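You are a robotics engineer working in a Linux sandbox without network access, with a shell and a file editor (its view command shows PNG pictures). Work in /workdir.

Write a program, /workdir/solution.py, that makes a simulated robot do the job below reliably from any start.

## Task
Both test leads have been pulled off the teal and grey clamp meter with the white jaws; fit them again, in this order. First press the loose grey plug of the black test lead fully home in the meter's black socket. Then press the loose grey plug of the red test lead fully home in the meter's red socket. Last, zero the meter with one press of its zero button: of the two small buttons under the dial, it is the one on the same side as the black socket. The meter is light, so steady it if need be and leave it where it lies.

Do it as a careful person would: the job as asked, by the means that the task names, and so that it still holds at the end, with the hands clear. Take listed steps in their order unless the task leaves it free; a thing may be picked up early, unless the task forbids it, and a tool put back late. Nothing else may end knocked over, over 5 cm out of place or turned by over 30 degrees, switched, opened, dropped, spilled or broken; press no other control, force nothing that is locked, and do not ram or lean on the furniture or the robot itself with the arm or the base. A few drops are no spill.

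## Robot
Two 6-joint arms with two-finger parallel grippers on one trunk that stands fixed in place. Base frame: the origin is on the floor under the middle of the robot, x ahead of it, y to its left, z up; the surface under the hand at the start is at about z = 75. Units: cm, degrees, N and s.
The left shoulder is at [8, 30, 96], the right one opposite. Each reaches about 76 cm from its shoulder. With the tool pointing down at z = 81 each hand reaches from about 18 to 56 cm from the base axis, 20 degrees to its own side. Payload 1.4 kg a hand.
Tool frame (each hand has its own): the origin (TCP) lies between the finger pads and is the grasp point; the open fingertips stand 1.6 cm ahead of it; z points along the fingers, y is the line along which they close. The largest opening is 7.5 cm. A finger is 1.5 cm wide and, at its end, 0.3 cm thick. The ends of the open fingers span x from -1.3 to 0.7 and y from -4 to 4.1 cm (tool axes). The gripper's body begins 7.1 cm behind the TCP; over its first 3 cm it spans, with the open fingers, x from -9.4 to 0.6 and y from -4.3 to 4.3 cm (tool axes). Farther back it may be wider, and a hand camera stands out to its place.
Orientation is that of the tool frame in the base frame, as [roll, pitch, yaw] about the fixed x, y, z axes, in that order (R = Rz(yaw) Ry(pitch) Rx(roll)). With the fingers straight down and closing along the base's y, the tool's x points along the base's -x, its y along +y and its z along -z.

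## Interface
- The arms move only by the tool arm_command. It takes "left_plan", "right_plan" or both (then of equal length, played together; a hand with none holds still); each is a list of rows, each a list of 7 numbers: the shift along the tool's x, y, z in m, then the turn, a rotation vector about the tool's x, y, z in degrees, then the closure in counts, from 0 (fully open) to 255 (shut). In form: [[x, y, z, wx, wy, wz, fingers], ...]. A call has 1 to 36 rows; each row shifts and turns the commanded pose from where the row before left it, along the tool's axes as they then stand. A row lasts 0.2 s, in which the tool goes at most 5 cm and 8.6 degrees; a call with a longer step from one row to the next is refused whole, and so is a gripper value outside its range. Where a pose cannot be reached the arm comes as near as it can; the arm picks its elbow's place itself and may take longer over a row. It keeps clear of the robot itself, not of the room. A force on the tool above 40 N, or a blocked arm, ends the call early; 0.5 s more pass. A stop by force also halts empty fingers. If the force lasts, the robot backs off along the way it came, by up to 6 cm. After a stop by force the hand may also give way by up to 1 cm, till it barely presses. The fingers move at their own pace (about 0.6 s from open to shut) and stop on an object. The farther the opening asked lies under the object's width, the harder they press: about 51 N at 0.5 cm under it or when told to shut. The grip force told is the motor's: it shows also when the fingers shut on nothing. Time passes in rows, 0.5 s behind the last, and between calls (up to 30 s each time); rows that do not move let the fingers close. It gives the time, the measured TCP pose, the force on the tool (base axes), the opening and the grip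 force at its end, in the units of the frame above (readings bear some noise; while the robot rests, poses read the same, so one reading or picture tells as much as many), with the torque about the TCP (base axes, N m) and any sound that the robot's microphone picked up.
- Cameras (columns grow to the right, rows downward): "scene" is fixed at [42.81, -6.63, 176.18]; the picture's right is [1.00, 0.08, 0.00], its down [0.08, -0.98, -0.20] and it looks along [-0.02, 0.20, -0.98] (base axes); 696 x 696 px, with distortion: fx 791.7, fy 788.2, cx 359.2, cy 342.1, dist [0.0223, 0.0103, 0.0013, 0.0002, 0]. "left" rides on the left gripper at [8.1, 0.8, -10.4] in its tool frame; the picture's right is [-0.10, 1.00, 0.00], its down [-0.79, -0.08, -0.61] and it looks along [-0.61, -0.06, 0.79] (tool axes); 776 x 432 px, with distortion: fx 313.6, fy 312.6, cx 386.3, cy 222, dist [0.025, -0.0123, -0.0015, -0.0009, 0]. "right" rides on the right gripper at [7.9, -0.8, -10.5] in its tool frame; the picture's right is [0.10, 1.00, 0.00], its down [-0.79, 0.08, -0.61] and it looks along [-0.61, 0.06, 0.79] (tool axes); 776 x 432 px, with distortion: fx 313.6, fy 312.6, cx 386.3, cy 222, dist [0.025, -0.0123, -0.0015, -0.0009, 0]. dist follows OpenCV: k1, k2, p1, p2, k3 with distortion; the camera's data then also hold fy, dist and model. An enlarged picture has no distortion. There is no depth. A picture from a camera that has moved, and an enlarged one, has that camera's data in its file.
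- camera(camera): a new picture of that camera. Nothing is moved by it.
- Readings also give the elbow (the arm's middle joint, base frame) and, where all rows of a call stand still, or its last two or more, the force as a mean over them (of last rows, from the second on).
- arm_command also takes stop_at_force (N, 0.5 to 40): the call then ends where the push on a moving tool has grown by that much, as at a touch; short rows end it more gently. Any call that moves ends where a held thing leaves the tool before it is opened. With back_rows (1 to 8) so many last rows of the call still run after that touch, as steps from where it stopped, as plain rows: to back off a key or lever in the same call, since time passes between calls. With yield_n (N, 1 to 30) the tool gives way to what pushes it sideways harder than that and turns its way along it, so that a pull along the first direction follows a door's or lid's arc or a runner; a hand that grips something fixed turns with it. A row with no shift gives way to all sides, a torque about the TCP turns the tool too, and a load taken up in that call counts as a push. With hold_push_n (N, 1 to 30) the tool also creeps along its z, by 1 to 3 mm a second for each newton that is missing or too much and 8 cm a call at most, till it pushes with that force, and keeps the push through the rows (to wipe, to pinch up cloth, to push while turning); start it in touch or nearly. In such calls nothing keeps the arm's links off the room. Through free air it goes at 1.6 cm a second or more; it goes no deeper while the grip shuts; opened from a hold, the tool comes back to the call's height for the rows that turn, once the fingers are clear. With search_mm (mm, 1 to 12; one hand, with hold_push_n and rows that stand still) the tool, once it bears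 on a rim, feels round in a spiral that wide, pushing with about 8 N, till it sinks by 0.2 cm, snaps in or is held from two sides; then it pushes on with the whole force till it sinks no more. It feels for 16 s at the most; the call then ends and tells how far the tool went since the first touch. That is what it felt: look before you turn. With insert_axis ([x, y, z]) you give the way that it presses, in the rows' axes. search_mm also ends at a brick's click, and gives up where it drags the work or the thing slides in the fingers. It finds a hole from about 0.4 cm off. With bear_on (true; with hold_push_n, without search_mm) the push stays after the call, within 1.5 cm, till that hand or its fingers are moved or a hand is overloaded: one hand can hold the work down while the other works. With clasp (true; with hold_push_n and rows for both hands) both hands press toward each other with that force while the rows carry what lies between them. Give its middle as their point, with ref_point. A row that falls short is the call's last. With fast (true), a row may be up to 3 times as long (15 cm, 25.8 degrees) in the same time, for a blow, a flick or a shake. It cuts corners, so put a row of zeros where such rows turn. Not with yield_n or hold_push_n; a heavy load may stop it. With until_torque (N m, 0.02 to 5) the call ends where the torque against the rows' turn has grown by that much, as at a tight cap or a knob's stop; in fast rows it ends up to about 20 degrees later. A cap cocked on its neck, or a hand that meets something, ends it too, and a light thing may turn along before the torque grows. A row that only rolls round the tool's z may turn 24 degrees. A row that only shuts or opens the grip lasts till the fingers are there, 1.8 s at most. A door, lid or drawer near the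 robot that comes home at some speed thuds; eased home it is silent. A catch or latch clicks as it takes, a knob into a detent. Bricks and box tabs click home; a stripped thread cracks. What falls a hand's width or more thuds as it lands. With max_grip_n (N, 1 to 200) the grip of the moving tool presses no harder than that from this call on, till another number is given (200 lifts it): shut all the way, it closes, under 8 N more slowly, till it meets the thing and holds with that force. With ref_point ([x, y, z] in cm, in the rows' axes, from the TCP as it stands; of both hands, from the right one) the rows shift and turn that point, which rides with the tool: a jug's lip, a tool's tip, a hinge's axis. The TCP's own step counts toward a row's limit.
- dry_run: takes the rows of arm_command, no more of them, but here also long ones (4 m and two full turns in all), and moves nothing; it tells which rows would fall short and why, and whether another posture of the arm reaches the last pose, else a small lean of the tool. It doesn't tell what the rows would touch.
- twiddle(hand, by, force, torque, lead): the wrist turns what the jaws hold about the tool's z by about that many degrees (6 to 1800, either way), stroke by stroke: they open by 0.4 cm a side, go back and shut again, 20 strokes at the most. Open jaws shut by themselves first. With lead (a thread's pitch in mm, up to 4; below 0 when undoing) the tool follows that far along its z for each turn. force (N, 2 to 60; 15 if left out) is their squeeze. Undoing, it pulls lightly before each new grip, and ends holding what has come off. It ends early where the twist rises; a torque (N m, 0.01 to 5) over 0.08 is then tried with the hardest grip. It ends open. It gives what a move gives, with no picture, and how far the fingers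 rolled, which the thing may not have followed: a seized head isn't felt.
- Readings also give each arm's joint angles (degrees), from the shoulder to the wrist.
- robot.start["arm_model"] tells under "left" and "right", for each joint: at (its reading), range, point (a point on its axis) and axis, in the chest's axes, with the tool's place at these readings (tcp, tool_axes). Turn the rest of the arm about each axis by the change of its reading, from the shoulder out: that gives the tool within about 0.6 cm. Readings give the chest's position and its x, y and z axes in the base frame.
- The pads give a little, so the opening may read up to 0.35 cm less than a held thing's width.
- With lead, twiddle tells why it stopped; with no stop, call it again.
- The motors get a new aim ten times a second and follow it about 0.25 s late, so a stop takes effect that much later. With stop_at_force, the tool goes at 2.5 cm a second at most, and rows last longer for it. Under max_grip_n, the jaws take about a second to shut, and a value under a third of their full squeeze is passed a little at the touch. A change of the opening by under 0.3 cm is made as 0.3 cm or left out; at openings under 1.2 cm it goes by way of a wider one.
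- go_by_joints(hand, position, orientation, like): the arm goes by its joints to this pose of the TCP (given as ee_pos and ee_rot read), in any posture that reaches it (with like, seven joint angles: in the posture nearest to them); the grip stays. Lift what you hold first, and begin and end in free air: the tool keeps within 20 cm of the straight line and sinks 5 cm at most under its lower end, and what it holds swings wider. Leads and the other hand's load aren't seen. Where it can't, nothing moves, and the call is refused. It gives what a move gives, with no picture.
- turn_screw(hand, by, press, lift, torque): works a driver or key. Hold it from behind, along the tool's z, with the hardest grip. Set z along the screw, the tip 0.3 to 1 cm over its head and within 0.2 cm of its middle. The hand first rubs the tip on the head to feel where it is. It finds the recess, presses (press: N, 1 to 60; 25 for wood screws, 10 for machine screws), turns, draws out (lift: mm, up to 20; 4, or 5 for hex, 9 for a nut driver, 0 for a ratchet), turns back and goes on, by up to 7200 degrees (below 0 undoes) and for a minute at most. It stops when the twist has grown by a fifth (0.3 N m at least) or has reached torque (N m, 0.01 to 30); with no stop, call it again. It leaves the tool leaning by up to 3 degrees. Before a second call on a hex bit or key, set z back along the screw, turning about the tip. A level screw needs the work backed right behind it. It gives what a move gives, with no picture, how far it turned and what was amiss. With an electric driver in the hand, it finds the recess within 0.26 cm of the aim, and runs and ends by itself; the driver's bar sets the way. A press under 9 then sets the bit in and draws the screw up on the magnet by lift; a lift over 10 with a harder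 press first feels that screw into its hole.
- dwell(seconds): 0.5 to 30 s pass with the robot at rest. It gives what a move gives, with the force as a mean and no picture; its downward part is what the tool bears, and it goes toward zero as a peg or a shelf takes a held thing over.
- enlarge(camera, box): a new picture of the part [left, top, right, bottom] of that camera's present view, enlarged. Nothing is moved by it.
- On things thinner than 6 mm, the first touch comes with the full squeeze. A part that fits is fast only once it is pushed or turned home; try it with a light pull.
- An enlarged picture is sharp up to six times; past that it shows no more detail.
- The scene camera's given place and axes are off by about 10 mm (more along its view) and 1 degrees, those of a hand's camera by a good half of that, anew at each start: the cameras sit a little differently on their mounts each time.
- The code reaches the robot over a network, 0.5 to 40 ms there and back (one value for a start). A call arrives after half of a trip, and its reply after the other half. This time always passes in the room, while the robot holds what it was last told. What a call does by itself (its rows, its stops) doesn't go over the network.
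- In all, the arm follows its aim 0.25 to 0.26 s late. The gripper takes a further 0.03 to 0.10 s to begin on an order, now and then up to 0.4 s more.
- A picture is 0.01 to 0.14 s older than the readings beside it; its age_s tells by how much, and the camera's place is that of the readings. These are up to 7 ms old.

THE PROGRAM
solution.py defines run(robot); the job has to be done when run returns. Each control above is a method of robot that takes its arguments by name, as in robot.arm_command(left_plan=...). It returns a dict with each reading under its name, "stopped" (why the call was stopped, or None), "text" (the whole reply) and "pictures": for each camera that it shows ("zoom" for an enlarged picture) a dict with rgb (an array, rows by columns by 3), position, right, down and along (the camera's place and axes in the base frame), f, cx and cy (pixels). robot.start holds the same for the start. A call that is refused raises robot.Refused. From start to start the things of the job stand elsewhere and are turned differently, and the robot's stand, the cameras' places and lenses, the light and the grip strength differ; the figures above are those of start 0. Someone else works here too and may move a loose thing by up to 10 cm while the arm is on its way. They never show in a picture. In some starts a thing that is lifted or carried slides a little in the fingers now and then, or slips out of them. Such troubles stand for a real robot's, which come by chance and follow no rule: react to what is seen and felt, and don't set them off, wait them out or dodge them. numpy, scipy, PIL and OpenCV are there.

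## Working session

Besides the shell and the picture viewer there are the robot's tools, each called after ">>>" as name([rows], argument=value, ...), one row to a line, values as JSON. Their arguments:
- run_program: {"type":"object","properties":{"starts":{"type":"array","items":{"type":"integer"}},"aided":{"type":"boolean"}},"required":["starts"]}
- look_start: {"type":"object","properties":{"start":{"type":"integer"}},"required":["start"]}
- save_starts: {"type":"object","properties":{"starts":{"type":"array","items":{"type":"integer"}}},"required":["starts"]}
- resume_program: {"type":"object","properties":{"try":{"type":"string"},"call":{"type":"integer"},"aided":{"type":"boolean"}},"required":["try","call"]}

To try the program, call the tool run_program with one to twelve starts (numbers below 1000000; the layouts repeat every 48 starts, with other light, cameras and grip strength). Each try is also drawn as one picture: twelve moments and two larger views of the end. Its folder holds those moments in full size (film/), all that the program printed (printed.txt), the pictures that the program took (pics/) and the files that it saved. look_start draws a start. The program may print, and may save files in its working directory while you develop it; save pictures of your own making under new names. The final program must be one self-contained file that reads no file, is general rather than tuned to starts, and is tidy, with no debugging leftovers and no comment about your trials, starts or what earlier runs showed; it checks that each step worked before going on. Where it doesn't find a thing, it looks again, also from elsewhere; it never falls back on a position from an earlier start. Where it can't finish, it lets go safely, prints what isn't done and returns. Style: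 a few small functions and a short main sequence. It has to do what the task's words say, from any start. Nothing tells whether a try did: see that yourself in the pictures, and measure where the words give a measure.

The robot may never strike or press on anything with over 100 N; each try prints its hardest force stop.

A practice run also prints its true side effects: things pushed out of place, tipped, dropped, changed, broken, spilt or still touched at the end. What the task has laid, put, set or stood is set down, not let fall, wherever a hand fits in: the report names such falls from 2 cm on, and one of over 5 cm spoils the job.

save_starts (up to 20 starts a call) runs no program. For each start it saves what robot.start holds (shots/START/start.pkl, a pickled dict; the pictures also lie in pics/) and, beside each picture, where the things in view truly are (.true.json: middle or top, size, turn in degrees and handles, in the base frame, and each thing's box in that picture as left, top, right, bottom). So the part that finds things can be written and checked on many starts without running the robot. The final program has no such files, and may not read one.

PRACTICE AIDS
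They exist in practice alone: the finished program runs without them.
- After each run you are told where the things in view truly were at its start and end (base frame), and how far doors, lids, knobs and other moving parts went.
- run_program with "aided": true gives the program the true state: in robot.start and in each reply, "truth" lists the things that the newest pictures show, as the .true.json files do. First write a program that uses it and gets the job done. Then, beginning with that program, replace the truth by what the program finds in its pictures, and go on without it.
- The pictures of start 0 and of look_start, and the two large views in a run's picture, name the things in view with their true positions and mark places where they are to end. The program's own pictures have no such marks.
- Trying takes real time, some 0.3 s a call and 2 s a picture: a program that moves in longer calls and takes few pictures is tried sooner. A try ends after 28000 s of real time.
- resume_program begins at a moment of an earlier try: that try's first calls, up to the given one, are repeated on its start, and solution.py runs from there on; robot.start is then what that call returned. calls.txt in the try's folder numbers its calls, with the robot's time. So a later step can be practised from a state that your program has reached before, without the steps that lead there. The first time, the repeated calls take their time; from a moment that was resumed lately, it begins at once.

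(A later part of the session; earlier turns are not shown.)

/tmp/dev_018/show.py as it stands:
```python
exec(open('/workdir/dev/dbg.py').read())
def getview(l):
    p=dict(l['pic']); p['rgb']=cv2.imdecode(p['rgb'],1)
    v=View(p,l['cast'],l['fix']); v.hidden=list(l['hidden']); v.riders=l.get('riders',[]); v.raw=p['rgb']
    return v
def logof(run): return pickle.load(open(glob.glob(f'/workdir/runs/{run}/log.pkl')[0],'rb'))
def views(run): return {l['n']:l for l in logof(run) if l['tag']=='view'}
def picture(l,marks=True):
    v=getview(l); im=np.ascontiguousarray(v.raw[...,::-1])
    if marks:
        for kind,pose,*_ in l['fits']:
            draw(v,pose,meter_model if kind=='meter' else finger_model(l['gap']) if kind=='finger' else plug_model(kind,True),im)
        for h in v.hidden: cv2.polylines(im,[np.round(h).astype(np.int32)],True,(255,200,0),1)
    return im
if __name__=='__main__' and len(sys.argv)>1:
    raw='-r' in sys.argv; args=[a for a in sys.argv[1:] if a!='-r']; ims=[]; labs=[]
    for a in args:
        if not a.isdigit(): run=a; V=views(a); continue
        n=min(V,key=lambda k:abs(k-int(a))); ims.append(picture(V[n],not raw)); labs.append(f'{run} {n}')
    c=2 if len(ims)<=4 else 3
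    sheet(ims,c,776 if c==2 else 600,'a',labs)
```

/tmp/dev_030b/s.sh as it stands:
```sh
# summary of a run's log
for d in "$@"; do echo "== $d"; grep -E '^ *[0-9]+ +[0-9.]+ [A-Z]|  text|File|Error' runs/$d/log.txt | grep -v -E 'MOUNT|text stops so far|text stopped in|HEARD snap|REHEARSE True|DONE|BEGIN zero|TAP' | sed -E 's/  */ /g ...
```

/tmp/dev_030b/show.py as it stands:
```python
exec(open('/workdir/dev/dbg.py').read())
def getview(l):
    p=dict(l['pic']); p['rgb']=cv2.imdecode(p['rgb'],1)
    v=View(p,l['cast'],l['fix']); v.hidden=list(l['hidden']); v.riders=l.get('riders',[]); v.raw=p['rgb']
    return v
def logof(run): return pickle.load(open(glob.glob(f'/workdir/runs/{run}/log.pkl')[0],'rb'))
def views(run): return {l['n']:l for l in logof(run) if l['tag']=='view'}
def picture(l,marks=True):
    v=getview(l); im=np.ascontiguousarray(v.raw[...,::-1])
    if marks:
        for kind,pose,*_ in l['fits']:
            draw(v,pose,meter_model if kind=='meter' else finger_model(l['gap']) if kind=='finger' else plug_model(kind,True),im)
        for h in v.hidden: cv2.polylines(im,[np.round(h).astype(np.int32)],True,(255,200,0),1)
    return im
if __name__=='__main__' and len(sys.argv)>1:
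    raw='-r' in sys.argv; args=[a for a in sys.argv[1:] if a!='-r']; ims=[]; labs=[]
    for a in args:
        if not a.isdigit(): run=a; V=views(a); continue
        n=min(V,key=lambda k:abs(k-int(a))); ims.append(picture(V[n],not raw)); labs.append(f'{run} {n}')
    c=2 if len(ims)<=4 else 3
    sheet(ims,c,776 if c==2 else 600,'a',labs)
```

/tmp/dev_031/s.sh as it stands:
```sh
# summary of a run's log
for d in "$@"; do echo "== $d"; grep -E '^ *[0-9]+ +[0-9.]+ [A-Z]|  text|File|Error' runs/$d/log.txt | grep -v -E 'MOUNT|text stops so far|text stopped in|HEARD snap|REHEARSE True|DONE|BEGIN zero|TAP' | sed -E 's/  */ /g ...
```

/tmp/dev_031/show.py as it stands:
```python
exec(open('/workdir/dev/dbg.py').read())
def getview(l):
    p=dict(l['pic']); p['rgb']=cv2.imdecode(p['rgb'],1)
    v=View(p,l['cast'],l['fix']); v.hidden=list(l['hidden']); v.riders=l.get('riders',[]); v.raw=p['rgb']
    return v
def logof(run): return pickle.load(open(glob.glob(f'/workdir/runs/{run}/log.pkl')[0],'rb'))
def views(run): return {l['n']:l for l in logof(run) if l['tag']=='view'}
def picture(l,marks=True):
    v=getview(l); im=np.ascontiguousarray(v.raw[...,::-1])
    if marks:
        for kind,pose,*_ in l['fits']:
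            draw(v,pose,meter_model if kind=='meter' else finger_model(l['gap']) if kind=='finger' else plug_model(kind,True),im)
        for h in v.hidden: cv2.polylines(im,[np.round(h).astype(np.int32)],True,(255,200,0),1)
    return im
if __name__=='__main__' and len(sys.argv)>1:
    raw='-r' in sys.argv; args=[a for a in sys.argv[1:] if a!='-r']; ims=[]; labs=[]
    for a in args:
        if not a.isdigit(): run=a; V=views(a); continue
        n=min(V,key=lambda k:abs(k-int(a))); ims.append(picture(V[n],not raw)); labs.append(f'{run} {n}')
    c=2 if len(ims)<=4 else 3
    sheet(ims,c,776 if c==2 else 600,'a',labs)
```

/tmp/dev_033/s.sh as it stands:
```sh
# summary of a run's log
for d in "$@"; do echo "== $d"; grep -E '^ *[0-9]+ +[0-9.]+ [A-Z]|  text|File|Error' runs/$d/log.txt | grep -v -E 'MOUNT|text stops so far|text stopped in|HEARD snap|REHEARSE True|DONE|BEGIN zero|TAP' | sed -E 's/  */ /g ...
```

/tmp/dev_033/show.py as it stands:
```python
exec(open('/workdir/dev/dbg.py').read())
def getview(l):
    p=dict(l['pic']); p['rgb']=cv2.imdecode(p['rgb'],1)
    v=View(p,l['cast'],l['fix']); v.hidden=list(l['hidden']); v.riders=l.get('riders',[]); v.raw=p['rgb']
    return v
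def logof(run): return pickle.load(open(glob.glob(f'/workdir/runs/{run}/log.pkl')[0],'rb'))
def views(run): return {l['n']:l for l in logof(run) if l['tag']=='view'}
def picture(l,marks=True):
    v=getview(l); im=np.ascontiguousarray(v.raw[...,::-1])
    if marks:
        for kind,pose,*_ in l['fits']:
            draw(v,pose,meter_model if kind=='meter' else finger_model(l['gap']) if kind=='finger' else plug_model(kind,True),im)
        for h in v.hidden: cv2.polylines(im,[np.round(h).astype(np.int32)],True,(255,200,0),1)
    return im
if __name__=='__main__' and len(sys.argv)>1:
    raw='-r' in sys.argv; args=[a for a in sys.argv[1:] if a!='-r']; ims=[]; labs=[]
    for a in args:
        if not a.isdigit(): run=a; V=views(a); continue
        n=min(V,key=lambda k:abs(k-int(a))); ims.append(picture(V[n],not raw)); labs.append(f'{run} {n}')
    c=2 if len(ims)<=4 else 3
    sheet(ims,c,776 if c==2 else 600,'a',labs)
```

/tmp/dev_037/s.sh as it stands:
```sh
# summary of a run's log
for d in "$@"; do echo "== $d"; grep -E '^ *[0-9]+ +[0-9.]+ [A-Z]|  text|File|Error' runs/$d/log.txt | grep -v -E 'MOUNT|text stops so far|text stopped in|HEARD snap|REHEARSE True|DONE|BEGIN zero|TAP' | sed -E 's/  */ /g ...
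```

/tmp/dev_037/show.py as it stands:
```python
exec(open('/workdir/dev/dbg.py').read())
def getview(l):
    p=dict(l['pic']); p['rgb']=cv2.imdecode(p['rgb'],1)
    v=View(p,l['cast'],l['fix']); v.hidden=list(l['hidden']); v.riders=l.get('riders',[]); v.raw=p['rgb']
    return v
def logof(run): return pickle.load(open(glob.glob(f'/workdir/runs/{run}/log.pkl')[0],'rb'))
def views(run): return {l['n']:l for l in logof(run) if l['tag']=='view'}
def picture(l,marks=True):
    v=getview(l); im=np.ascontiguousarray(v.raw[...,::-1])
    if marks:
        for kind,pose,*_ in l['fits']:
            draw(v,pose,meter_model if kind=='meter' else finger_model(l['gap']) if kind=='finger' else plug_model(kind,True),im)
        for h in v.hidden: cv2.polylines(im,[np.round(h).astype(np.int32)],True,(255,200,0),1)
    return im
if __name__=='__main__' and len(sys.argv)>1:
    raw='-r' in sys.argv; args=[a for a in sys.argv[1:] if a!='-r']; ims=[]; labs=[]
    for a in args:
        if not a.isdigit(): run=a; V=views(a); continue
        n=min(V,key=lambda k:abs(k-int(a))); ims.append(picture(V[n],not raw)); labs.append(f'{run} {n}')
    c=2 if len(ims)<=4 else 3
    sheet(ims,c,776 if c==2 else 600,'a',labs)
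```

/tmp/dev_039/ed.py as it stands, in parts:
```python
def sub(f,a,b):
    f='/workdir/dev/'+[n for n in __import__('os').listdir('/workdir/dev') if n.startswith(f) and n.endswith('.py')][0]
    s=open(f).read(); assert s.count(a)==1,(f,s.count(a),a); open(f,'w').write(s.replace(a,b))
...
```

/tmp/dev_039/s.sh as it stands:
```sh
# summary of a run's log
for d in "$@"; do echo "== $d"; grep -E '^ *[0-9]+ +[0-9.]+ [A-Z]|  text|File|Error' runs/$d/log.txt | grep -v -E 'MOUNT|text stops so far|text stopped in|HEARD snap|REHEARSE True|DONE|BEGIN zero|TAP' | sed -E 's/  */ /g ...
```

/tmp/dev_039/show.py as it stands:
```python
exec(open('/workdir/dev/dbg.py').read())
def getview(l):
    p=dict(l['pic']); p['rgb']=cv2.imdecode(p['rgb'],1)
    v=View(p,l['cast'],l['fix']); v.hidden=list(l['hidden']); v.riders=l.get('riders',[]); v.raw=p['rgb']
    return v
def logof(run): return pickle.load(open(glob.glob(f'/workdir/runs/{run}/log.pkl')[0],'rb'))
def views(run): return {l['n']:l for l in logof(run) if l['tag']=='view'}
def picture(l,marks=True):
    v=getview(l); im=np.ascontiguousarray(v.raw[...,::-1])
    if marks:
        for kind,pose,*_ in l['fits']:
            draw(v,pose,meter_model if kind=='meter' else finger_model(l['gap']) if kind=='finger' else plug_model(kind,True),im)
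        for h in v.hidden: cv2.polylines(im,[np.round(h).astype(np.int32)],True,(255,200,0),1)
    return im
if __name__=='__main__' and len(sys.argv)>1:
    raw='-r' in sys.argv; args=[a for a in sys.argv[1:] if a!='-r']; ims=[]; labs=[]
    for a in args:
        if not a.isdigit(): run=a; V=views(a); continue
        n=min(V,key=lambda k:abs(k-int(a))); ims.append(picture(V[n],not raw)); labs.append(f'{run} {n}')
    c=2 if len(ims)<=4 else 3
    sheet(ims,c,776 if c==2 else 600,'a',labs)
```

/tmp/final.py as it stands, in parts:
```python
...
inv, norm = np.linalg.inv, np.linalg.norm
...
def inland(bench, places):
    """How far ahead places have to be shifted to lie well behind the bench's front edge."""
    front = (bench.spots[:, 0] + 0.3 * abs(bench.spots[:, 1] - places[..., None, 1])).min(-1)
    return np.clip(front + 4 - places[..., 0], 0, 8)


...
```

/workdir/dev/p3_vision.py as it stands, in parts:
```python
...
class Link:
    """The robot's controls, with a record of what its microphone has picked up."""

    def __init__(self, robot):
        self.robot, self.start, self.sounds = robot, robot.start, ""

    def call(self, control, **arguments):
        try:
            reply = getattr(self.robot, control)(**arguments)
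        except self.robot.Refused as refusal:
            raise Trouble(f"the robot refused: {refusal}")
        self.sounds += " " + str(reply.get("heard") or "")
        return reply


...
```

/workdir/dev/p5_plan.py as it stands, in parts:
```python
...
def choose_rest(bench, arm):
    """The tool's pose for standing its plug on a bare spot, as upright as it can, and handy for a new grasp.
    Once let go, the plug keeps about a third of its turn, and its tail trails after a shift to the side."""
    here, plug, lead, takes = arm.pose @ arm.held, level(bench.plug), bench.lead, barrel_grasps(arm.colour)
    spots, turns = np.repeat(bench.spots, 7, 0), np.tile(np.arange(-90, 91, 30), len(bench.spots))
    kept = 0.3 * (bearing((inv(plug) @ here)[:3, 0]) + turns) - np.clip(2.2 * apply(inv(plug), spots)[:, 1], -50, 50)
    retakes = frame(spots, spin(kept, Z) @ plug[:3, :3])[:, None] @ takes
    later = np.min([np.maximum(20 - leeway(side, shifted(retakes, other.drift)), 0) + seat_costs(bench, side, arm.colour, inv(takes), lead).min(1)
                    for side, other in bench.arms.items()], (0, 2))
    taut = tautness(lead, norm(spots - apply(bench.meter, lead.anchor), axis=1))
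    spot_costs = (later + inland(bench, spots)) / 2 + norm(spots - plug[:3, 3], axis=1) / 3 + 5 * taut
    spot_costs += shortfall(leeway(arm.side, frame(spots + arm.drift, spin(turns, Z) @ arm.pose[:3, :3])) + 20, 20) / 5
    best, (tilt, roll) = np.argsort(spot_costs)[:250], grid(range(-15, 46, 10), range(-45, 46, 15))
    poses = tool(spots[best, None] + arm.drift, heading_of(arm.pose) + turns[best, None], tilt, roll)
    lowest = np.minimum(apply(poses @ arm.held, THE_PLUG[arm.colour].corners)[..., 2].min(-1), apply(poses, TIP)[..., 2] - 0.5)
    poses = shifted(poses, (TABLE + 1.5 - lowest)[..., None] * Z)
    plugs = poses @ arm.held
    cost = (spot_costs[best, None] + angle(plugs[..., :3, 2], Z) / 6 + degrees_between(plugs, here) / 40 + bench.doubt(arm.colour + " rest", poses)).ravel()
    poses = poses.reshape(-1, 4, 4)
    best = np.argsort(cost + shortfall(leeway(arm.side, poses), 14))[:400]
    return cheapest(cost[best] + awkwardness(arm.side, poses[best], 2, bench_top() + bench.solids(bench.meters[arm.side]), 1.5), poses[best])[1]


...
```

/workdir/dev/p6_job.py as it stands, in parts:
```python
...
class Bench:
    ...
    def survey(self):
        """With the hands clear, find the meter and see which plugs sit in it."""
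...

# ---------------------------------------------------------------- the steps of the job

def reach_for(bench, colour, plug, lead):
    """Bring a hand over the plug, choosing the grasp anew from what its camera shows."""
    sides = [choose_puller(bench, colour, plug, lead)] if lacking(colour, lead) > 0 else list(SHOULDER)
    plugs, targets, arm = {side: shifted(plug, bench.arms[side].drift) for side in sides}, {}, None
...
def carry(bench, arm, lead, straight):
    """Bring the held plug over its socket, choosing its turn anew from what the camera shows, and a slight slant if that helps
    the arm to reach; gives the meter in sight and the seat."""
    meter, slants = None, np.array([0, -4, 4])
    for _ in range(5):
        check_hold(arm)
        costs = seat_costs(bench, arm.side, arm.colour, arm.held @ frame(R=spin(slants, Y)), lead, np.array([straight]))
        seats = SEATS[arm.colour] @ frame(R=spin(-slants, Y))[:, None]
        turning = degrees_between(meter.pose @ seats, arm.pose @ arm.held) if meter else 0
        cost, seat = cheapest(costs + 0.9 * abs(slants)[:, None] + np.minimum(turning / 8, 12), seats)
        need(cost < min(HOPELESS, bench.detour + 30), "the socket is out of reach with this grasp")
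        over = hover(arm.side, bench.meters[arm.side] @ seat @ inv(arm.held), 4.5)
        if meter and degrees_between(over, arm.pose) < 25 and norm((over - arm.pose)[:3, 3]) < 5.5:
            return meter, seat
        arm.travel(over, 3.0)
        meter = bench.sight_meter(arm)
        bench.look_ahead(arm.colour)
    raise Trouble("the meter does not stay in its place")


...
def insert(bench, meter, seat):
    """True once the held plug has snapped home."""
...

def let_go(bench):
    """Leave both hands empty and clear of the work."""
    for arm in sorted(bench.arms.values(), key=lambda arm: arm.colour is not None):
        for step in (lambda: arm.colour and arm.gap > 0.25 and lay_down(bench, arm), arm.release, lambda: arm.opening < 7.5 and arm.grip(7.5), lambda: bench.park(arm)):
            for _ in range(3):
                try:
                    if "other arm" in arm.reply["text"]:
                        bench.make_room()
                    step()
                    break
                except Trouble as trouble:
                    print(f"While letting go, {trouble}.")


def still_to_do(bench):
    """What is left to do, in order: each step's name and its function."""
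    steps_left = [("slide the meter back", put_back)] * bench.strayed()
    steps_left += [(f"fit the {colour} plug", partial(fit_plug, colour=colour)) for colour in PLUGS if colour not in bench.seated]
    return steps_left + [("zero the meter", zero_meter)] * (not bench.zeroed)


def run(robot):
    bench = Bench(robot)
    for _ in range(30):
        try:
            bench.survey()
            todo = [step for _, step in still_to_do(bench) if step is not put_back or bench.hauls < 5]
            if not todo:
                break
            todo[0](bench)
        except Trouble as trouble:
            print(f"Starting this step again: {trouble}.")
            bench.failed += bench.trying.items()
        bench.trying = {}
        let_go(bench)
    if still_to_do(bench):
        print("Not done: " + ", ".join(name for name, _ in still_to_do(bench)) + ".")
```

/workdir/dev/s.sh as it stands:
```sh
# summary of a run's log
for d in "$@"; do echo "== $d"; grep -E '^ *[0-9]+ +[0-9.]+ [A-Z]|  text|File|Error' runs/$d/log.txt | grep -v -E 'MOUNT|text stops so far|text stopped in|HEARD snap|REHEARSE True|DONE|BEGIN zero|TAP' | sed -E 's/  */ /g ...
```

```bash
cd /workdir; grep -E '^ *(6[5-9]|7[01]|16[0-9]|17[0-9]|18[0-9]|19[0-3]) ' runs/041_start304/log.txt | cut -c1-200 | head -70; python3 dev/show.py 041_start304 -r 67 68 69 173 192 205
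```

```text
 65 155.9   move l 13 [25.06 44.85 94.03] h34 t15 r0 lag [-0.06  0.15 -0.03] F [ 1.3 -2.4  0. ] gap 2.55 lee15
 67 155.9 PLUG black [28.82 13.83 76.13] z[-0.58  0.82 -0.02] h-139 anchor [35.6  31.42] free inf ease 0 lacks -inf spots 135
 68 163.6   move r 23 [29.41 12.89 83.45] h125 t29 r-0 lag [-0.07  0.2  -0.34] F [-3.  -4.2  0.2] gap 2.35 lee17
 69 163.6  fit right black [25.72 18.87 70.21] z[-0.61  0.66  0.44] h153 0.58 54 moved [-3.1   5.04 -5.92] 28
 70 166.9   move r 3 [29.47 12.38 85.17] h125 t28 r1 lag [0.2  0.24 1.06] F [ 1.   3.2 -2.3] gap 2.35 lee20
 71 166.9  fit right black [28.1  15.65 74.87] z[-0.59  0.79 -0.13] h-115 0.55 57 moved [-0.72  1.82 -1.26] 6
 71 166.9 PRINT Starting this step again: the plug is not where it was.
160 359.0   move l 13 [24.99 45.01 94.  ] h34 t15 r0 lag [ 0.01 -0.01  0.  ] F [2.5 0.8 1.4] gap 7.5 lee15
162 359.0 PLUG black [28.85 13.84 76.15] z[-0.58  0.82 -0.02] h-140 anchor [35.73 31.38] free inf ease 1 lacks -inf spots 135
163 365.0   move l 14 [28.08 14.91 83.08] h-54 t2 r-0 lag [-0.01  0.04 -0.11] F [-2.1  2.4  0.8] gap 2.4 lee19
164 365.0  fit left black [28.47 13.78 75.77] z[-0.58  0.82 -0.03] h-138 0.89 128 moved [-0.37 -0.05 -0.37] 1
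164 365.0 GRASP left lay down [28.47 13.78 75.77] z[-0.58  0.82 -0.03] h-138 cost 59.0 flip 0 h-55 t-8 r-0 right 0
165 365.0  fit scene meter [52.73  8.77 76.98] z[0.01 0.01 1.  ] h-178 0.93 453 moved [ 0.34  0.22 -1.12] 0
165 365.0  settle [-0.39 -0.   -4.03] 9.9
166 372.4   move l 10 [27.93 14.53 79.02] h-55 t-8 r1 lag [-0.13  0.24 -0.21] F [-0.8 -0.6  2.1] gap 2.4 lee16
167 372.4  fit left black [28.39 14.02 75.7 ] z[-0.58  0.82 -0.02] h-140 0.77 107 moved [-0.09  0.24 -0.07] 0
167 372.4  nudge [-0.21  0.4  -0.15]
168 373.4   move l 2 [27.7  14.91 78.77] h-55 t-9 r0 lag [-0.1   0.25 -0.12] F [-0.1 -1.1  1.4] gap 2.4 lee16
169 373.4  fit left black [28.36 14.1  75.82] z[-0.58  0.82  0.01] h-147 0.75 107 moved [-0.02  0.08  0.11] 2
169 373.4  nudge [-0.02  0.11 -2.23]
170 375.9   move l 9 [27.58 15.13 76.64] h-55 t-9 r0 lag [-0.05  0.18 -0.23] F [-1.3 -0.8  1.8] gap 2.4 lee12
171 377.2   move l 3 [27.58 15.13 76.64] h-55 t-9 r0 lag [-0.05  0.18 -0.23] F [-0.8 -0.2  1.7] gap 0.99 lee12
171 377.2 TAKEN 0.99
172 378.4   move l 3 [26.97 15.56 79.12] h-55 t-10 r0 lag [ 0.3  -0.42  0.49] F [-0.1  0.3 -3.3] gap 0.99 lee17
173 378.4  fit left black [27.74 14.52 78.21] z[-0.57  0.82  0.04] h-153 0.62 47 moved [ 0.05  0.   -0.06] 1
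173 378.4  fit left black [27.74 14.52 78.21] z[-0.57  0.82  0.04] h-157 0.70 50 moved [0.09 0.05 0.39] 3
174 380.8   move l 6 [34.35 14.77 84.2 ] h-55 t-9 r-1 lag [ 0.55  0.14 -0.11] F [-7.6  3.6  0.3] gap 0.99 lee17
174 380.8 PRINT Starting this step again: the plug has to be put down and taken anew.
174 380.8 BEGIN lay_down
175 382.2   move l 3 [34.35 14.88 86.63] h-55 t-10 r-1 lag [0.55 0.03 0.69] F [ 0.4 -0.7 -2.3] gap 0.99 lee11
176 383.7   move l 5 [37.59 17.73 87.59] h-59 t-14 r14 lag [ 0.04  0.22 -0.16] F [ 2.  -1.4  2.2] gap 0.99 lee13
176 383.7  settle [ 0.04  0.23 -7.15] 0.8
177 386.5   move l 11 [38.32 18.   80.86] h-59 t-15 r17 lag [-0.65  0.26 -0.59] F [-1.5 -0.1  2.2] gap 0.99 lee27
177 386.5  nudge [-0.  -0.  -0.6]
178 387.6   move l 3 [38.39 17.94 80.64] h-59 t-14 r17 lag [-0.72  0.32 -0.98] F [-1.4  0.4  4.1] gap 0.99 lee28
178 387.6 DONE lay_down
179 388.8   move l 3 [37.96 18.04 80.13] h-60 t-15 r16 lag [-0.29  0.22 -0.47] F [-2.   1.   0.7] gap 1.79 lee28
180 390.3   move l 5 [37.4  18.38 84.08] h-60 t-17 r15 lag [ 0.27 -0.12  0.58] F [-0.2  1.3 -2.8] gap 1.79 lee19
181 391.2   move l 2 [37.41 18.48 86.15] h-60 t-17 r15 lag [ 0.26 -0.22  0.56] F [-0.5  1.  -2.4] gap 1.79 lee15
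182 392.8   move l 3 [37.44 18.45 86.23] h-60 t-17 r15 lag [ 0.23 -0.19  0.48] F [-1.7 -0.3 -1.1] gap 7.5 lee15
183 396.2   move l 14 [25.12 45.12 93.97] h35 t15 r0 lag [-0.12 -0.12  0.03] F [4.6 1.3 0. ] gap 7.5 lee15
184 396.2  fit scene meter [52.71  8.74 77.08] z[0.02 0.01 1.  ] h-178 0.95 456 moved [ 0.32  0.19 -1.02] 0
184 396.2 SURVEY [52.39  8.56 78.1 ] z[0.02 0.01 1.  ] h-178 [] False
191 396.2  fit scene black [30.04 11.37 75.09] z[-0.99  0.03  0.15] h87 0.98 157 moved [-0.11 -0.2   0.09] 11
193 396.2 PLUG black [30.01 11.28 75.52] z[-0.99  0.03  0.15] h87 anchor [ 36.85 -26.52] free inf ease 58 lacks -inf spots 135
```

View /workdir/viz/a.png

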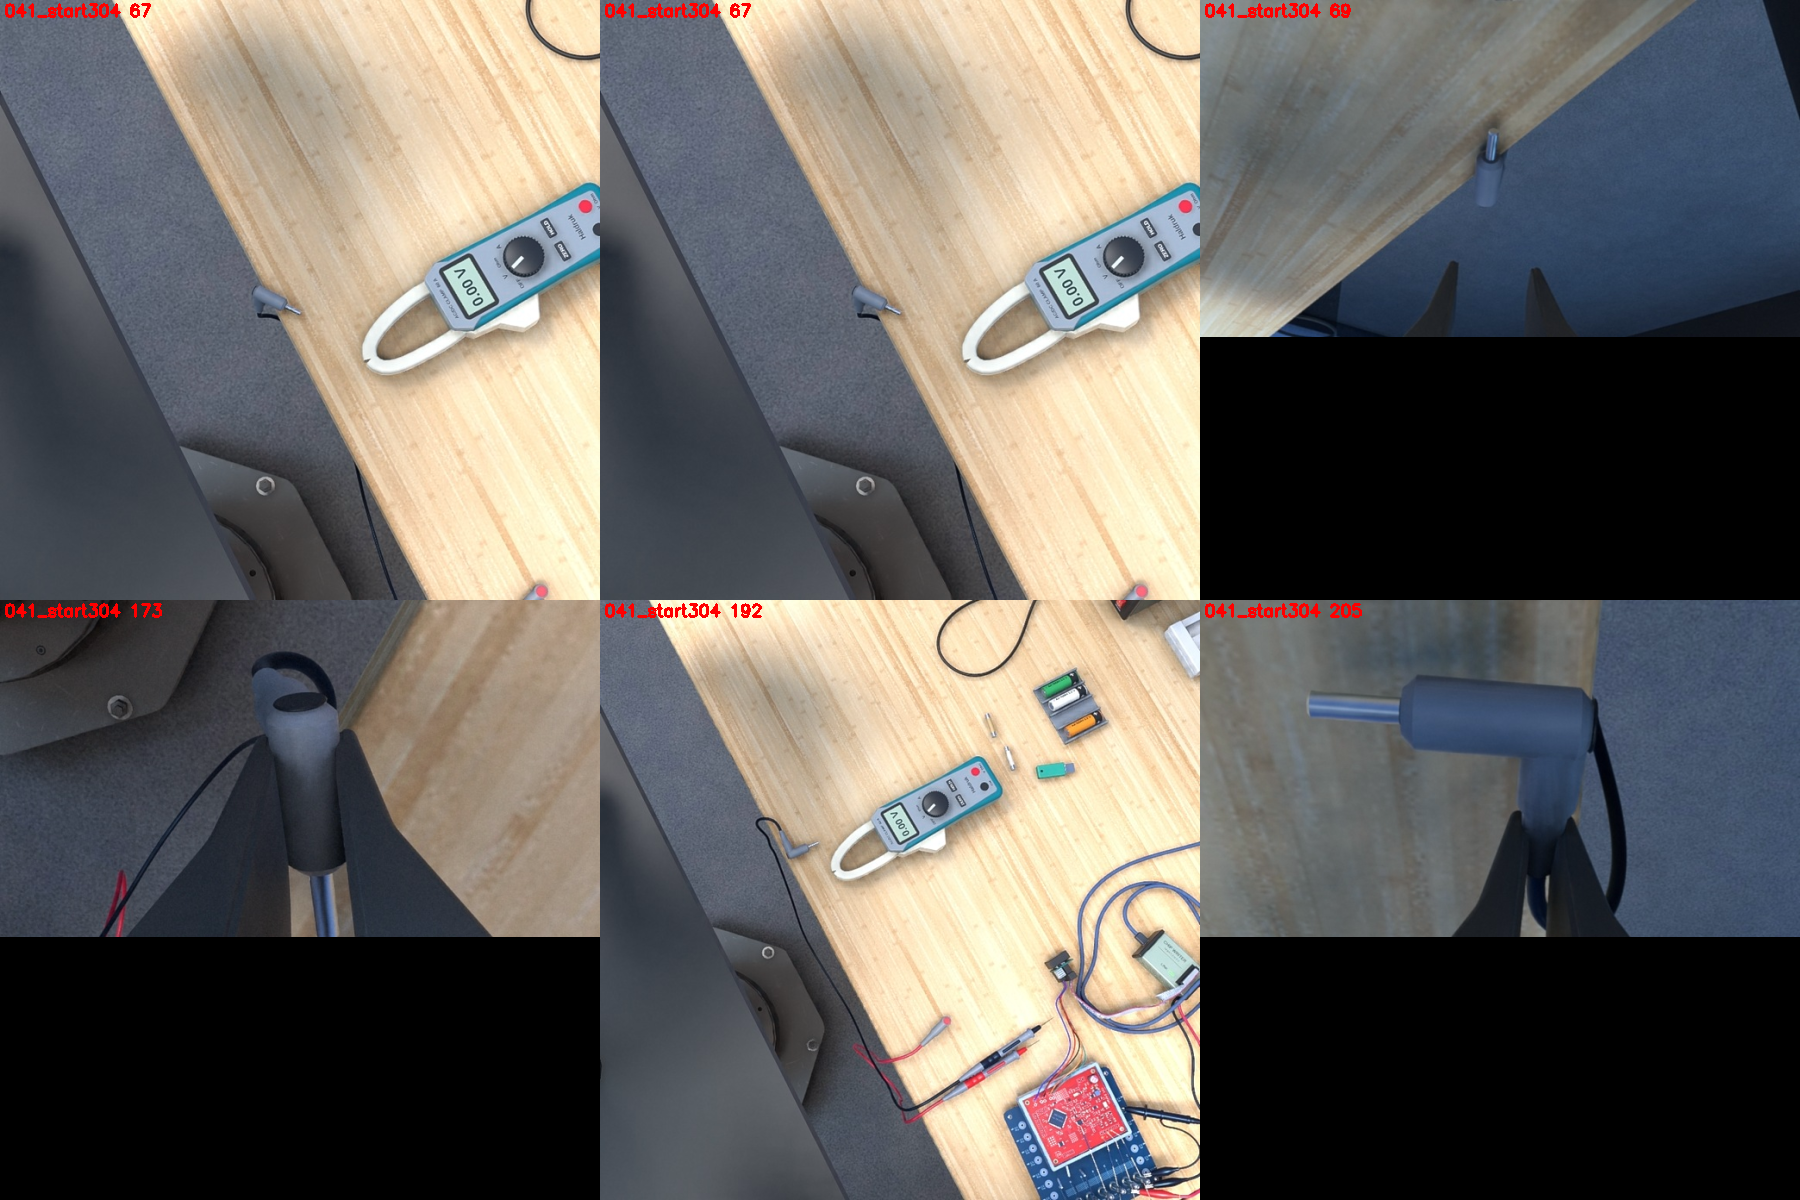

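```bash
cd /workdir; grep -E '^ *(209|21[0-5]) ' runs/041_start304/log.txt | cut -c1-200 | head; grep -h "left the tool" runs/0[34]*/log.txt | grep STOPPED | wc -l; for f in $(grep -l "left the tool" runs/0[234]*/log.txt); do echo $f; grep -B40 "STOPPED.*left the tool" $f | grep -E 'TAKEN|BEGIN|STOPPED|GRASP' | cut -c1-150 | tail -4; done 2>/dev/null | tail -90; grep -c "BEGIN hand_over" runs/0[234]*/log.txt | awk -F: '{s+=$2}END{print s}'
```

```text
209 442.3   move l 3 [25.   45.11 93.96] h35 t15 r0 lag [ 0.   -0.11  0.04] F [ 0.6 -0.9  0.3] gap 7.5 lee15
210 443.9   move r 5 [37.06 13.9  91.61] h30 t9 r42 lag [0.03 0.14 1.19] F [ 5.5  4.7 -2.5] gap 0.0 lee11
211 444.9   move r 2 [37.03 14.   94.01] h30 t9 r42 lag [0.06 0.04 0.98] F [-6.3 -4.8 -3.1] gap 0.0 lee8
212 447.1   move r 3 [37.05 14.01 94.01] h30 t9 r42 lag [0.04 0.03 0.98] F [ 0.7  0.6 -0.4] gap 7.5 lee8
213 451.7   move r 20 [ 25.37 -44.93  94.16] h-35 t15 r0 lag [-0.37 -0.07 -0.16] F [ 4.  -1.7  1.4] gap 7.5 lee15
214 451.7  fit scene meter [52.71  8.75 77.07] z[0.02 0.01 1.  ] h-178 0.95 455 moved [ 0.32  0.19 -1.03] 0
214 451.7 SURVEY [52.39  8.56 78.1 ] z[0.02 0.01 1.  ] h-178 [] False
7
runs/022_start17/log.txt
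113 189.8 GRASP left lay down [ 39.4  -21.72  75.84] z[ 0.19 -0.01  0.98] h26 cost 58.3 flip 0 h31 t25 r-30 right 0
121 208.5 TAKEN 0.55
123 209.4 BEGIN draw_lead
132 231.3 STOPPED stopped in row 8 (left hand): the held thing left the tool; the commanded pose is now the measured one
runs/028_start28/log.txt
160 316.1 STOPPED stopped in row 1 (right hand): the held thing left the tool; the commanded pose is now the measured one
265 544.0 GRASP right hand over [ 43.77 -12.21  75.82] z[ 0.96 -0.21 -0.16] h-103 cost 29.1 flip 1 h77 t25 r0 right 0
271 562.0 TAKEN 0.47
274 564.9 STOPPED stopped in row 4 (right hand): the held thing left the tool; the commanded pose is now the measured one
runs/028_start29/log.txt
284 428.9 GRASP left hand over [47.61 -6.02 75.2 ] z[ 0.23 -0.94  0.24] h-163 cost 31.6 flip 1 h17 t42 r-0 right 0
291 455.1 TAKEN 0.53
294 458.1 STOPPED stopped in row 4 (left hand): the held thing left the tool; the commanded pose is now the measured one
runs/030_start42/log.txt
 75 100.5 GRASP right hand over [ 32.89 -10.8   75.82] z[-0.89 -0.42  0.18] h116 cost 32.8 flip 0 h116 t7 r0 right 0
 87 121.8 TAKEN 0.55
 90 124.4 BEGIN hand_over
 92 125.8 STOPPED stopped in row 1 (right hand): the held thing left the tool; the commanded pose is now the measured one
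runs/031_start93/log.txt
 35  55.4 BEGIN lay_down
 60 100.5 GRASP left hand over [37.84  2.3  75.71] z[-0.97 -0.23 -0.01] h-77 cost 26.4 flip 0 h-77 t5 r0 right 0
 66 118.2 TAKEN 0.52
 69 121.5 STOPPED stopped in row 5 (left hand): the held thing left the tool; the commanded pose is now the measured one
runs/037_start197/log.txt
 95 153.4 GRASP right seat [34.16 -1.37 75.39] z[-0.04  0.01  1.  ] h167 cost 36.4 flip 1 h-13 t42 r0 right 0
101 177.7 TAKEN 0.96
104 182.0 STOPPED stopped in row 5 (right hand): the held thing left the tool; the commanded pose is now the measured one
runs/037_start233/log.txt
268 467.7 GRASP right hand over [49.3   6.02 77.23] z[0.66 0.75 0.09] h139 cost 42.4 flip 1 h-41 t30 r20 right 0
276 493.6 TAKEN 0.47
278 495.8 STOPPED stopped in row 1 (right hand): the held thing left the tool; the commanded pose is now the measured one
runs/041_start303/log.txt
421 799.5 STOPPED stopped in row 4 (right hand): the held thing left the tool; the commanded pose is now the measured one
437 835.5 GRASP left lay down [53.47 -7.3  76.53] z[ 0.05 -0.63  0.78] h-166 cost 104.2 flip 1 h13 t47 r-10 right 0
445 859.9 TAKEN 0.49
448 862.6 STOPPED stopped in row 4 (left hand): the held thing left the tool; the commanded pose is now the measured one
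runs/041_start304/log.txt
195 415.5 GRASP right hand over [30.98 11.62 76.09] z[-0.99  0.09 -0.04] h85 cost 27.1 flip 0 h85 t11 r0 right 0
203 434.1 TAKEN 0.51
206 437.1 BEGIN hand_over
208 441.2 STOPPED stopped in row 13 (right hand): the held thing left the tool; the commanded pose is now the measured one
36
```

```bash
cd /workdir; cat dev/p2_shapes.py; cat dev/p1_geom.py | head -40
```

```text
# ---------------------------------------------------------------- shapes, as sets of convex parts

def rings(profile, axis=Z, origin=(0, 0, 0)):
    """A turned part from (place along the axis, radius) pairs."""
    a = np.linspace(0, 2 * np.pi, 32, endpoint=False)[:, None]
    circle = np.cos(a) * Y + np.sin(a) * np.cross(axis, Y)
    return np.vstack([origin + s * axis + r * circle for s, r in profile])


def block(xs, ys, zs):
    return np.array(list(product(xs, ys, zs)), float)


def plug_parts(height, tail_height, neck, length):
    """Origin under the barrel, z up the barrel, x along the tail."""
    up = tail_height * Z
    return {"barrel": rings([(0, 0.35), (0.2, 0.55), (height - 0.229, 0.55), (height - 0.023, 0.416)]),
            "cap": rings([(height - 0.023, 0.416), (height, 0.416)]),
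            "neck": rings([(0, 0.513), (neck, 0.513), (neck + 0.218, 0.394)], X, up),
            "tail": rings([(neck + 0.218, 0.394), (length, 0.295)], X, up),
            "lead": rings([(length, 0.18), (length + 0.7, 0.18)], X, up)}


def finger_parts(gap):
    """Both fingers in the tool frame: the slim end of each, and its thick root."""
    def section(side, z, front, thickness):
        pad, rear = gap / 2 + 0.015 * (1.45 - z), -0.57 - 0.79 * (1.45 - z)
        return [(front, side * pad, z), (front, side * (pad + thickness), z), (rear, side * pad, z), (rear, side * (pad + 0.3), z)]

    parts = {}
    for side in (-1, 1):
        kink = section(side, -1.264, 0.705, 0.726)
        parts["end", side] = np.array(section(side, 1.45, 0.69, 0.288) + kink)
        parts["root", side] = np.array(kink + section(side, -3.15, 0.79, 1.392))
    return parts


TABLE = 75.0
PLUG_SIZES = {"black": (2.903, 2.38, 1.613, 3.24), "red": (1.591, 1.061, 2.066, 4.105)}
RIVAL = {"black": "red", "red": "black"}
BODY = ("barrel", "neck", "tail")
PLUGS = {colour: plug_parts(*sizes) for colour, sizes in PLUG_SIZES.items()}

# The meter's origin is on its face between the sockets, with x toward the jaws and z out of the face.
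SOCKETS = {"black": 0.99 * Y, "red": -1.21 * Y}
SEATED = 0.2
JAWS = block((14.5, 22), (-2.6, 2.6), (-1.2,))
ZERO, DIAL = np.array([3.5, 1.1, 0.146]), 6.5 * X
METER = {**{colour: rings([(0, 0.54), (0.08, 0.54)], Z, place) for colour, place in SOCKETS.items()},
         "zero": block((3.15, 3.85), (0.305, 1.895), (0, 0.146)),
         "hold": block((3.15, 3.85), (-1.895, -0.305), (0, 0.146)),
         "dial": rings([(0, 1.627), (0.55, 1.627)], Z, DIAL),
         "bezel": block((9.96, 13.05), (-2.4, 2.4), (0, 0.05)),
         "screen": block((10.3, 12.705), (-2.056, 2.056), (0.05,)),
         "panel": np.vstack([block((x,), (-y, y), (-0.155, 0)) for x, y in ((-1.26, 2.16), (4.09, 2.487), (13.5, 2.62))])}
"""Fits both test leads to the clamp meter, black before red, and then presses its zero button."""
from functools import partial
from itertools import product
from typing import Callable, NamedTuple

import cv2
import numpy as np
from scipy.optimize import least_squares, nnls
from scipy.spatial.transform import Rotation

X, Y, Z = np.eye(3)
inv, norm = np.linalg.inv, np.linalg.norm


class Trouble(Exception):
    """A step did not work this time."""


def need(value, trouble):
    if value is None or isinstance(value, (bool, np.bool_)) and not value:
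        raise Trouble(trouble)
    return value


# ---------------------------------------------------------------- geometry (cm, degrees; poses may come in stacks)

def unit(v):
    return v / norm(v, axis=-1, keepdims=True)


def turn(vector):
    return Rotation.from_rotvec(np.reshape(vector, (-1, 3)), degrees=True).as_matrix().reshape(*np.shape(vector), 3)


def spin(degrees, axis):
    return turn(np.multiply.outer(degrees, axis))


def turn_of(R):
    return Rotation.from_matrix(R).as_rotvec(degrees=True)
```

```bash
cd /workdir; cat dev/ed.py; cp -r dev /tmp/dev_041; cd dev; python3 - <<'E'
from ed import *
sub('p6_',"bench.meters[arm.side] @ seat @ inv(arm.held), 4.5)","bench.meters[arm.side] @ seat @ inv(arm.held), 4.5 + 2 * len(bench.seated))")
sub('p5_',"(later + inland(bench, spots)) / 2","(later + inland(bench, spots - 4 * X)) / 2")
sub('p3_','''    """The robot's controls, with a record of what its microphone has picked up."""

    def __init__(self, robot):
        self.robot, self.start, self.sounds = robot, robot.start, ""
''','''    """The robot's controls, with its time and a record of what its microphone has picked up."""

    def __init__(self, robot):
        self.robot, self.start, self.time, self.sounds = robot, robot.start, robot.start["time_s"], ""
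''')
sub('p3_','''        self.sounds += " " + str(reply.get("heard") or "")
''','''        self.time, self.sounds = reply.get("time_s", self.time), f"{self.sounds} {reply.get('heard') or ''}"
''')
sub('p6_','''    for _ in range(30):
        try:
            bench.survey()''','''    for _ in range(ROUNDS):
        try:
            bench.survey()''')
sub('p6_','''        let_go(bench)
    if still_to_do(bench):''','''        let_go(bench)
        if bench.link.time > PATIENCE:
            break
    if still_to_do(bench):''')
sub('p6_','''# ---------------------------------------------------------------- the steps of the job
''','''# ---------------------------------------------------------------- the steps of the job

ROUNDS, PATIENCE = 30, 1200  # no step is begun after so many attempts or seconds

''')
E
cd ..; grep -n "ROUNDS\|PATIENCE" -A1 dev/p6_job.py; cat dev/lim.sh dev/build.sh
```

```text
def sub(f,a,b):
    f='/workdir/dev/'+[n for n in __import__('os').listdir('/workdir/dev') if n.startswith(f) and n.endswith('.py')][0]
    s=open(f).read(); assert s.count(a)==1,(f,s.count(a),a); open(f,'w').write(s.replace(a,b))
def cut(f,a,b,new=''):
    f='/workdir/dev/'+[n for n in __import__('os').listdir('/workdir/dev') if n.startswith(f) and n.endswith('.py')][0]
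    s=open(f).read(); i=s.index(a); j=s.index(b,i) if b else len(s); open(f,'w').write(s[:i]+new+s[j:]); return s[i:j]
220:ROUNDS, PATIENCE = 30, 1200  # no step is begun after so many attempts or seconds
221-
--
470:    for _ in range(ROUNDS):
471-        try:
--
482:        if bench.link.time > PATIENCE:
483-            break
# build with a sim-time limit
cd /workdir; sh dev/build.sh >/dev/null; sed -i "s/globals().get('_LIMIT',[0-9]*)/$1/" solution.py; grep -c "_LIMIT=$1" solution.py
cd /workdir; cat dev/p[1-6]_*.py > /tmp/final.py; if [ "$1" = final ]; then cp /tmp/final.py solution.py; else cat /tmp/final.py dev/hook.py $1 > solution.py; fi; python3 -c "exec(open('solution.py').read())" && wc -l solution.py
```

```bash
cd /workdir; W=230 N=30 sh dev/s.sh 039_start255 037_start207 041_start305 041_start306 041_start307| grep -v -E 'REHEARSE|SURVEY' | head -90
```

```text
== 039_start255

22 PLUG black [40.81 17.59 75.01] h-115 ease -71 
24 GRASP right seat [44.16 17.56 75.1 ] h-115 cost 21.3 flip 1 h65 t40 r-1 right 0 | 32 TAKEN 1.0 | 39 CARRY yaw -168 sl0 h13 t37 r-7 | 52 PRESS 17 | 57 INSERT True
71 PLUG red [42.54 3.23 75.01] h-29 free 11 ease 145 lacks 6 
73 GRASP left lay down [45.8 2.16 75.4 ] h-31 cost 66.8 flip 0 h-31 t12 r0 right 0 | 79 TAKEN 0.96 | 81 BEGIN draw_lead
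97 PRINT AGAIN: the plug has to be put down and taken anew. | 97 BEGIN lay_down
132 PLUG red [40.56 -2.92 75.31] h-0 free 24 ease 65 lacks -7 
134 GRASP left hand over [43.66 -4.18 76.05] h-2 cost 42.6 flip 0 h-3 t12 r-20 right 0 | 148 TAKEN 0.52 | 151 BEGIN hand_over | 161 TAKEN 0.96 | 169 CARRY yaw 60 sl0 h63 t43 r-0
192 PRINT Lifting the plug again: the plug has turned in the fingers. | 193 INSERT False | 197 CARRY yaw 60 sl0 h63 t48 r-0
216 PRINT Lifting the plug again: the plug has turned in the fingers. | 217 INSERT False
217 PRINT AGAIN: the plug is not in yet. | 218 BEGIN lay_down
243 PLUG red [41.68 5.77 75.52] h70 ease 52 
247 GRASP left hand over [44.79 4.76 75.91] h68 cost 44.1 flip 0 h68 t-2 r-0 right 0 | 253 TAKEN 0.52 | 256 BEGIN hand_over | 267 TAKEN 0.96
269 text left hand out of reach, approached as far as the arm can: row 4 (row 4: the arm would meet the robot's body; short by 0.7 cm and 0.0 degrees)
270 text left hand out of reach, approached as far as the arm can: row 1 (row 1: the arm would meet the robot's body; short by 1.2 cm and 0.0 degrees)
271 text left hand out of reach, approached as far as the arm can: row 1 (row 1: the arm would meet the robot's body; short by 1.4 cm and 0.0 degrees) | 277 CARRY yaw -162 sl0 h19 t32 r-2 | 293 PRESS 17 | 296 PRESS 22 | 312 PRESS 
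== 037_start207

22 PLUG black [42.66 19.76 75.02] h-115 ease -71 
27 GRASP right seat [44.15 17.52 74.97] h-115 cost 18.2 flip 1 h65 t40 r-1 right 0 | 37 TAKEN 0.99 | 44 CARRY yaw -168 sl0 h10 t35 r-6 | 69 PRESS 17 | 74 INSERT True
88 PLUG red [44.41 5.09 75.01] h-28 free 12 ease 143 lacks 5 
90 GRASP right seat [45.7 2.92 75.29] h-27 cost 29.8 flip 0 h-27 t45 r-2 right 0 | 96 TAKEN 0.96 | 98 BEGIN draw_lead
103 text left hand out of reach, approached as far as the arm can: row 7 (row 7: the arm is stretched; short by 1.0 cm and 1.0 degrees)
103 PRINT AGAIN: a pose is out of reach.
106 text left hand out of reach, approached as far as the arm can: row 3 (row 3: the arm would meet the other arm; short by 2.9 cm and 0.0 degrees)
106 PRINT While letting go, a pose is out of reach.
107 text left hand out of reach, approached as far as the arm can: row 1 (row 1: the arm would meet the other arm; short by 1.3 cm and 0.0 degrees)
107 PRINT While letting go, a pose is out of reach.
108 text left hand out of reach, approached as far as the arm can: row 1 (row 1: the arm would meet the other arm; short by 1.3 cm and 0.0 degrees)
108 PRINT While letting go, a pose is out of reach. | 108 BEGIN lay_down
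109 text right hand out of reach, approached as far as the arm can: row 1 (row 1: the arm would meet the other arm; short by 1.3 cm and 0.0 degrees)
109 PRINT While letting go, a pose is out of reach. | 109 BEGIN lay_down
111 text right hand out of reach, approached as far as the arm can: row 2 (row 2: the arm would meet the other arm; short by 0.3 cm and 5.0 degrees)
111 PRINT While letting go, a pose is out of reach. | 111 BEGIN lay_down
113 text right hand out of reach, approached as far as the arm can: row 2 (row 2: the arm would meet the other arm; short by 0.8 cm and 6.0 degrees)
113 PRINT While letting go, a pose is out of reach.
115 text right hand out of reach, approached as far as the arm can: row 1 (row 1: the arm would meet the other arm; short by 0.9 cm and 0.0 degrees)
115 PRINT While letting go, a pose is out of reach.
117 text right hand out of reach, approached as far as the arm can: row 1 (row 1: the arm would meet the other arm; short by 1.4 cm and 0.0 degrees)
117 PRINT While letting go, a pose is out of reach.
118 text right hand out of reach, approached as far as the arm can: row 1 (row 1: the arm would meet the other arm; short by 1.4 cm and 0.0 degrees)
118 PRINT While letting go, a pose is out of reach.
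119 text right hand out of reach, approached as far as the arm can: row 1 (row 1: the arm would meet the other arm; short by 1.3 cm and 0.0 degrees)
119 PRINT While letting go, a pose is out of reach.
120 text left hand out of reach, approached as far as the arm can: row 1 (row 1: the arm would meet the other arm; short by 0.8 cm and 0.0 degrees)
== 041_start305

24 PLUG black [30.27 -4.51 75.02] h6 ease -131  CROSSED
26 GRASP right seat [28.59 -8.12 75.07] h3 cost 17.9 flip 0 h3 t-7 r2 right 0 | 34 TAKEN 1.06 | 41 CARRY yaw 156 sl0 h132 t2 r-0
51 PRINT Lifting the plug again: something is in the hand's way. | 52 INSERT False | 56 CARRY yaw 156 sl0 h135 t3 r2
69 PRINT Lifting the plug again: something is in the hand's way. | 70 INSERT False
70 PRINT AGAIN: the plug is not in yet. | 71 BEGIN lay_down
92 PLUG black [38.71 -3.46 75.34] h115 ease -246  CROSSED
94 GRASP right seat [37.13 -7.5 75.09] h114 cost 19.8 flip 0 h122 t4 r-20 right 28 | 100 TAKEN 0.99 | 107 CARRY yaw 90 sl0 h71 t25 r3 | 123 PRESS 17 | 126 PRESS 22 | 129 PRESS 26 | 132 INSERT True
145 PLUG red [40.18 -9.13 75.04] h29 free 4 ease -177 lacks 11 
147 GRASP right seat [ 38.22 -12.95 75.37] h27 cost 12.0 flip 0 h26 t-5 r4 right 0 | 153 TAKEN 0.99 | 155 BEGIN draw_lead | 176 CARRY yaw 60 sl4 h46 t24 r4 | 186 PRESS 17 | 191 INSERT True
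== 041_start306

22 PLUG black [32.28 4.45 75.24] h164 ease 30 
26 GRASP left lay down [30.98 3.94 75.69] h166 cost 56.2 flip 1 h-54 t-6 r-7 right 0 | 33 TAKEN 1.0
36 PRINT AGAIN: the plug has to be put down and taken anew. | 37 BEGIN lay_down
59 PLUG black [39.05 9.63 75.18] h128 ease 96 
61 GRASP left seat [37.74 9.3 75.56] h129 cost 9.5 flip 1 h-55 t10 r-21 right 10 | 67 TAKEN 0.96 | 74 CARRY yaw 102 sl0 h89 t-12 r-0 | 88 PRESS 17 | 93 INSERT True
106 PLUG red [ 39.91 -12.21 75.01] h-166 ease 23 
108 GRASP left seat [ 38.97 -13.03 75.4 ] h-164 cost 16.0 flip 1 h16 t31 r-0 right 0 | 113 TAKEN 0.96 | 120 CARRY yaw -78 sl0 h-85 t31 r-2 | 136 PRESS 17 | 140 PRESS 22 | 146 INSERT True
== 041_start307

23 PLUG black [30.75 8.33 75.27] h-130 ease 15 
27 GRASP left seat [31.7 6.2 75.35] h-130 cost 36.6 flip 0 h-144 t1 r22 right 10 | 34 TAKEN 0.99 | 41 CARRY yaw -36 sl0 h-33 t34 r-0 | 57 PRESS 17 | 62 INSERT True
76 PLUG red [ 40.12 -10.1 75.2 ] h51 free 15 ease 157 lacks -0  CROSSED
78 GRASP right lay down [ 40.28 -11.73 75.54] h50 cost 65.4 flip 0 h50 t12 r-0 right 0 | 84 TAKEN 0.57
87 PRINT AGAIN: the plug has to be put down and taken anew. | 87 BEGIN lay_down
109 PLUG red [34.87 -9.87 75.44] h116 ease 69 
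111 GRASP left hand over [ 35.33 -12.04 76.24] h116 cost 34.9 flip 1 h-64 t45 r-0 right 0 | 117 TAKEN 0.5 | 120 BEGIN hand_over | 131 TAKEN 0.97 | 139 CARRY yaw -126 sl0 h53 t35 r1 | 152 PRESS 17 | 157 INSERT True
```

```bash
cd /workdir; python3 - <<'E'
import sys; sys.path.insert(0,'dev')
from ed import *
sub('p6_','''ROUNDS, PATIENCE = 30, 1200  # no step is begun after so many attempts or seconds

''','''ROUNDS, PATIENCE = 30, 1200  # no step is begun after so many attempts or seconds


''')
E
sed -n 216,226p dev/p6_job.py; sh dev/lim.sh 900
```

```text
# ---------------------------------------------------------------- the steps of the job

ROUNDS, PATIENCE = 30, 1200  # no step is begun after so many attempts or seconds



def reach_for(bench, colour, plug, lead):
    """Bring a hand over the plug, choosing the grasp anew from what its camera shows."""
    sides = [choose_puller(bench, colour, plug, lead)] if lacking(colour, lead) > 0 else list(SHOULDER)
1
```

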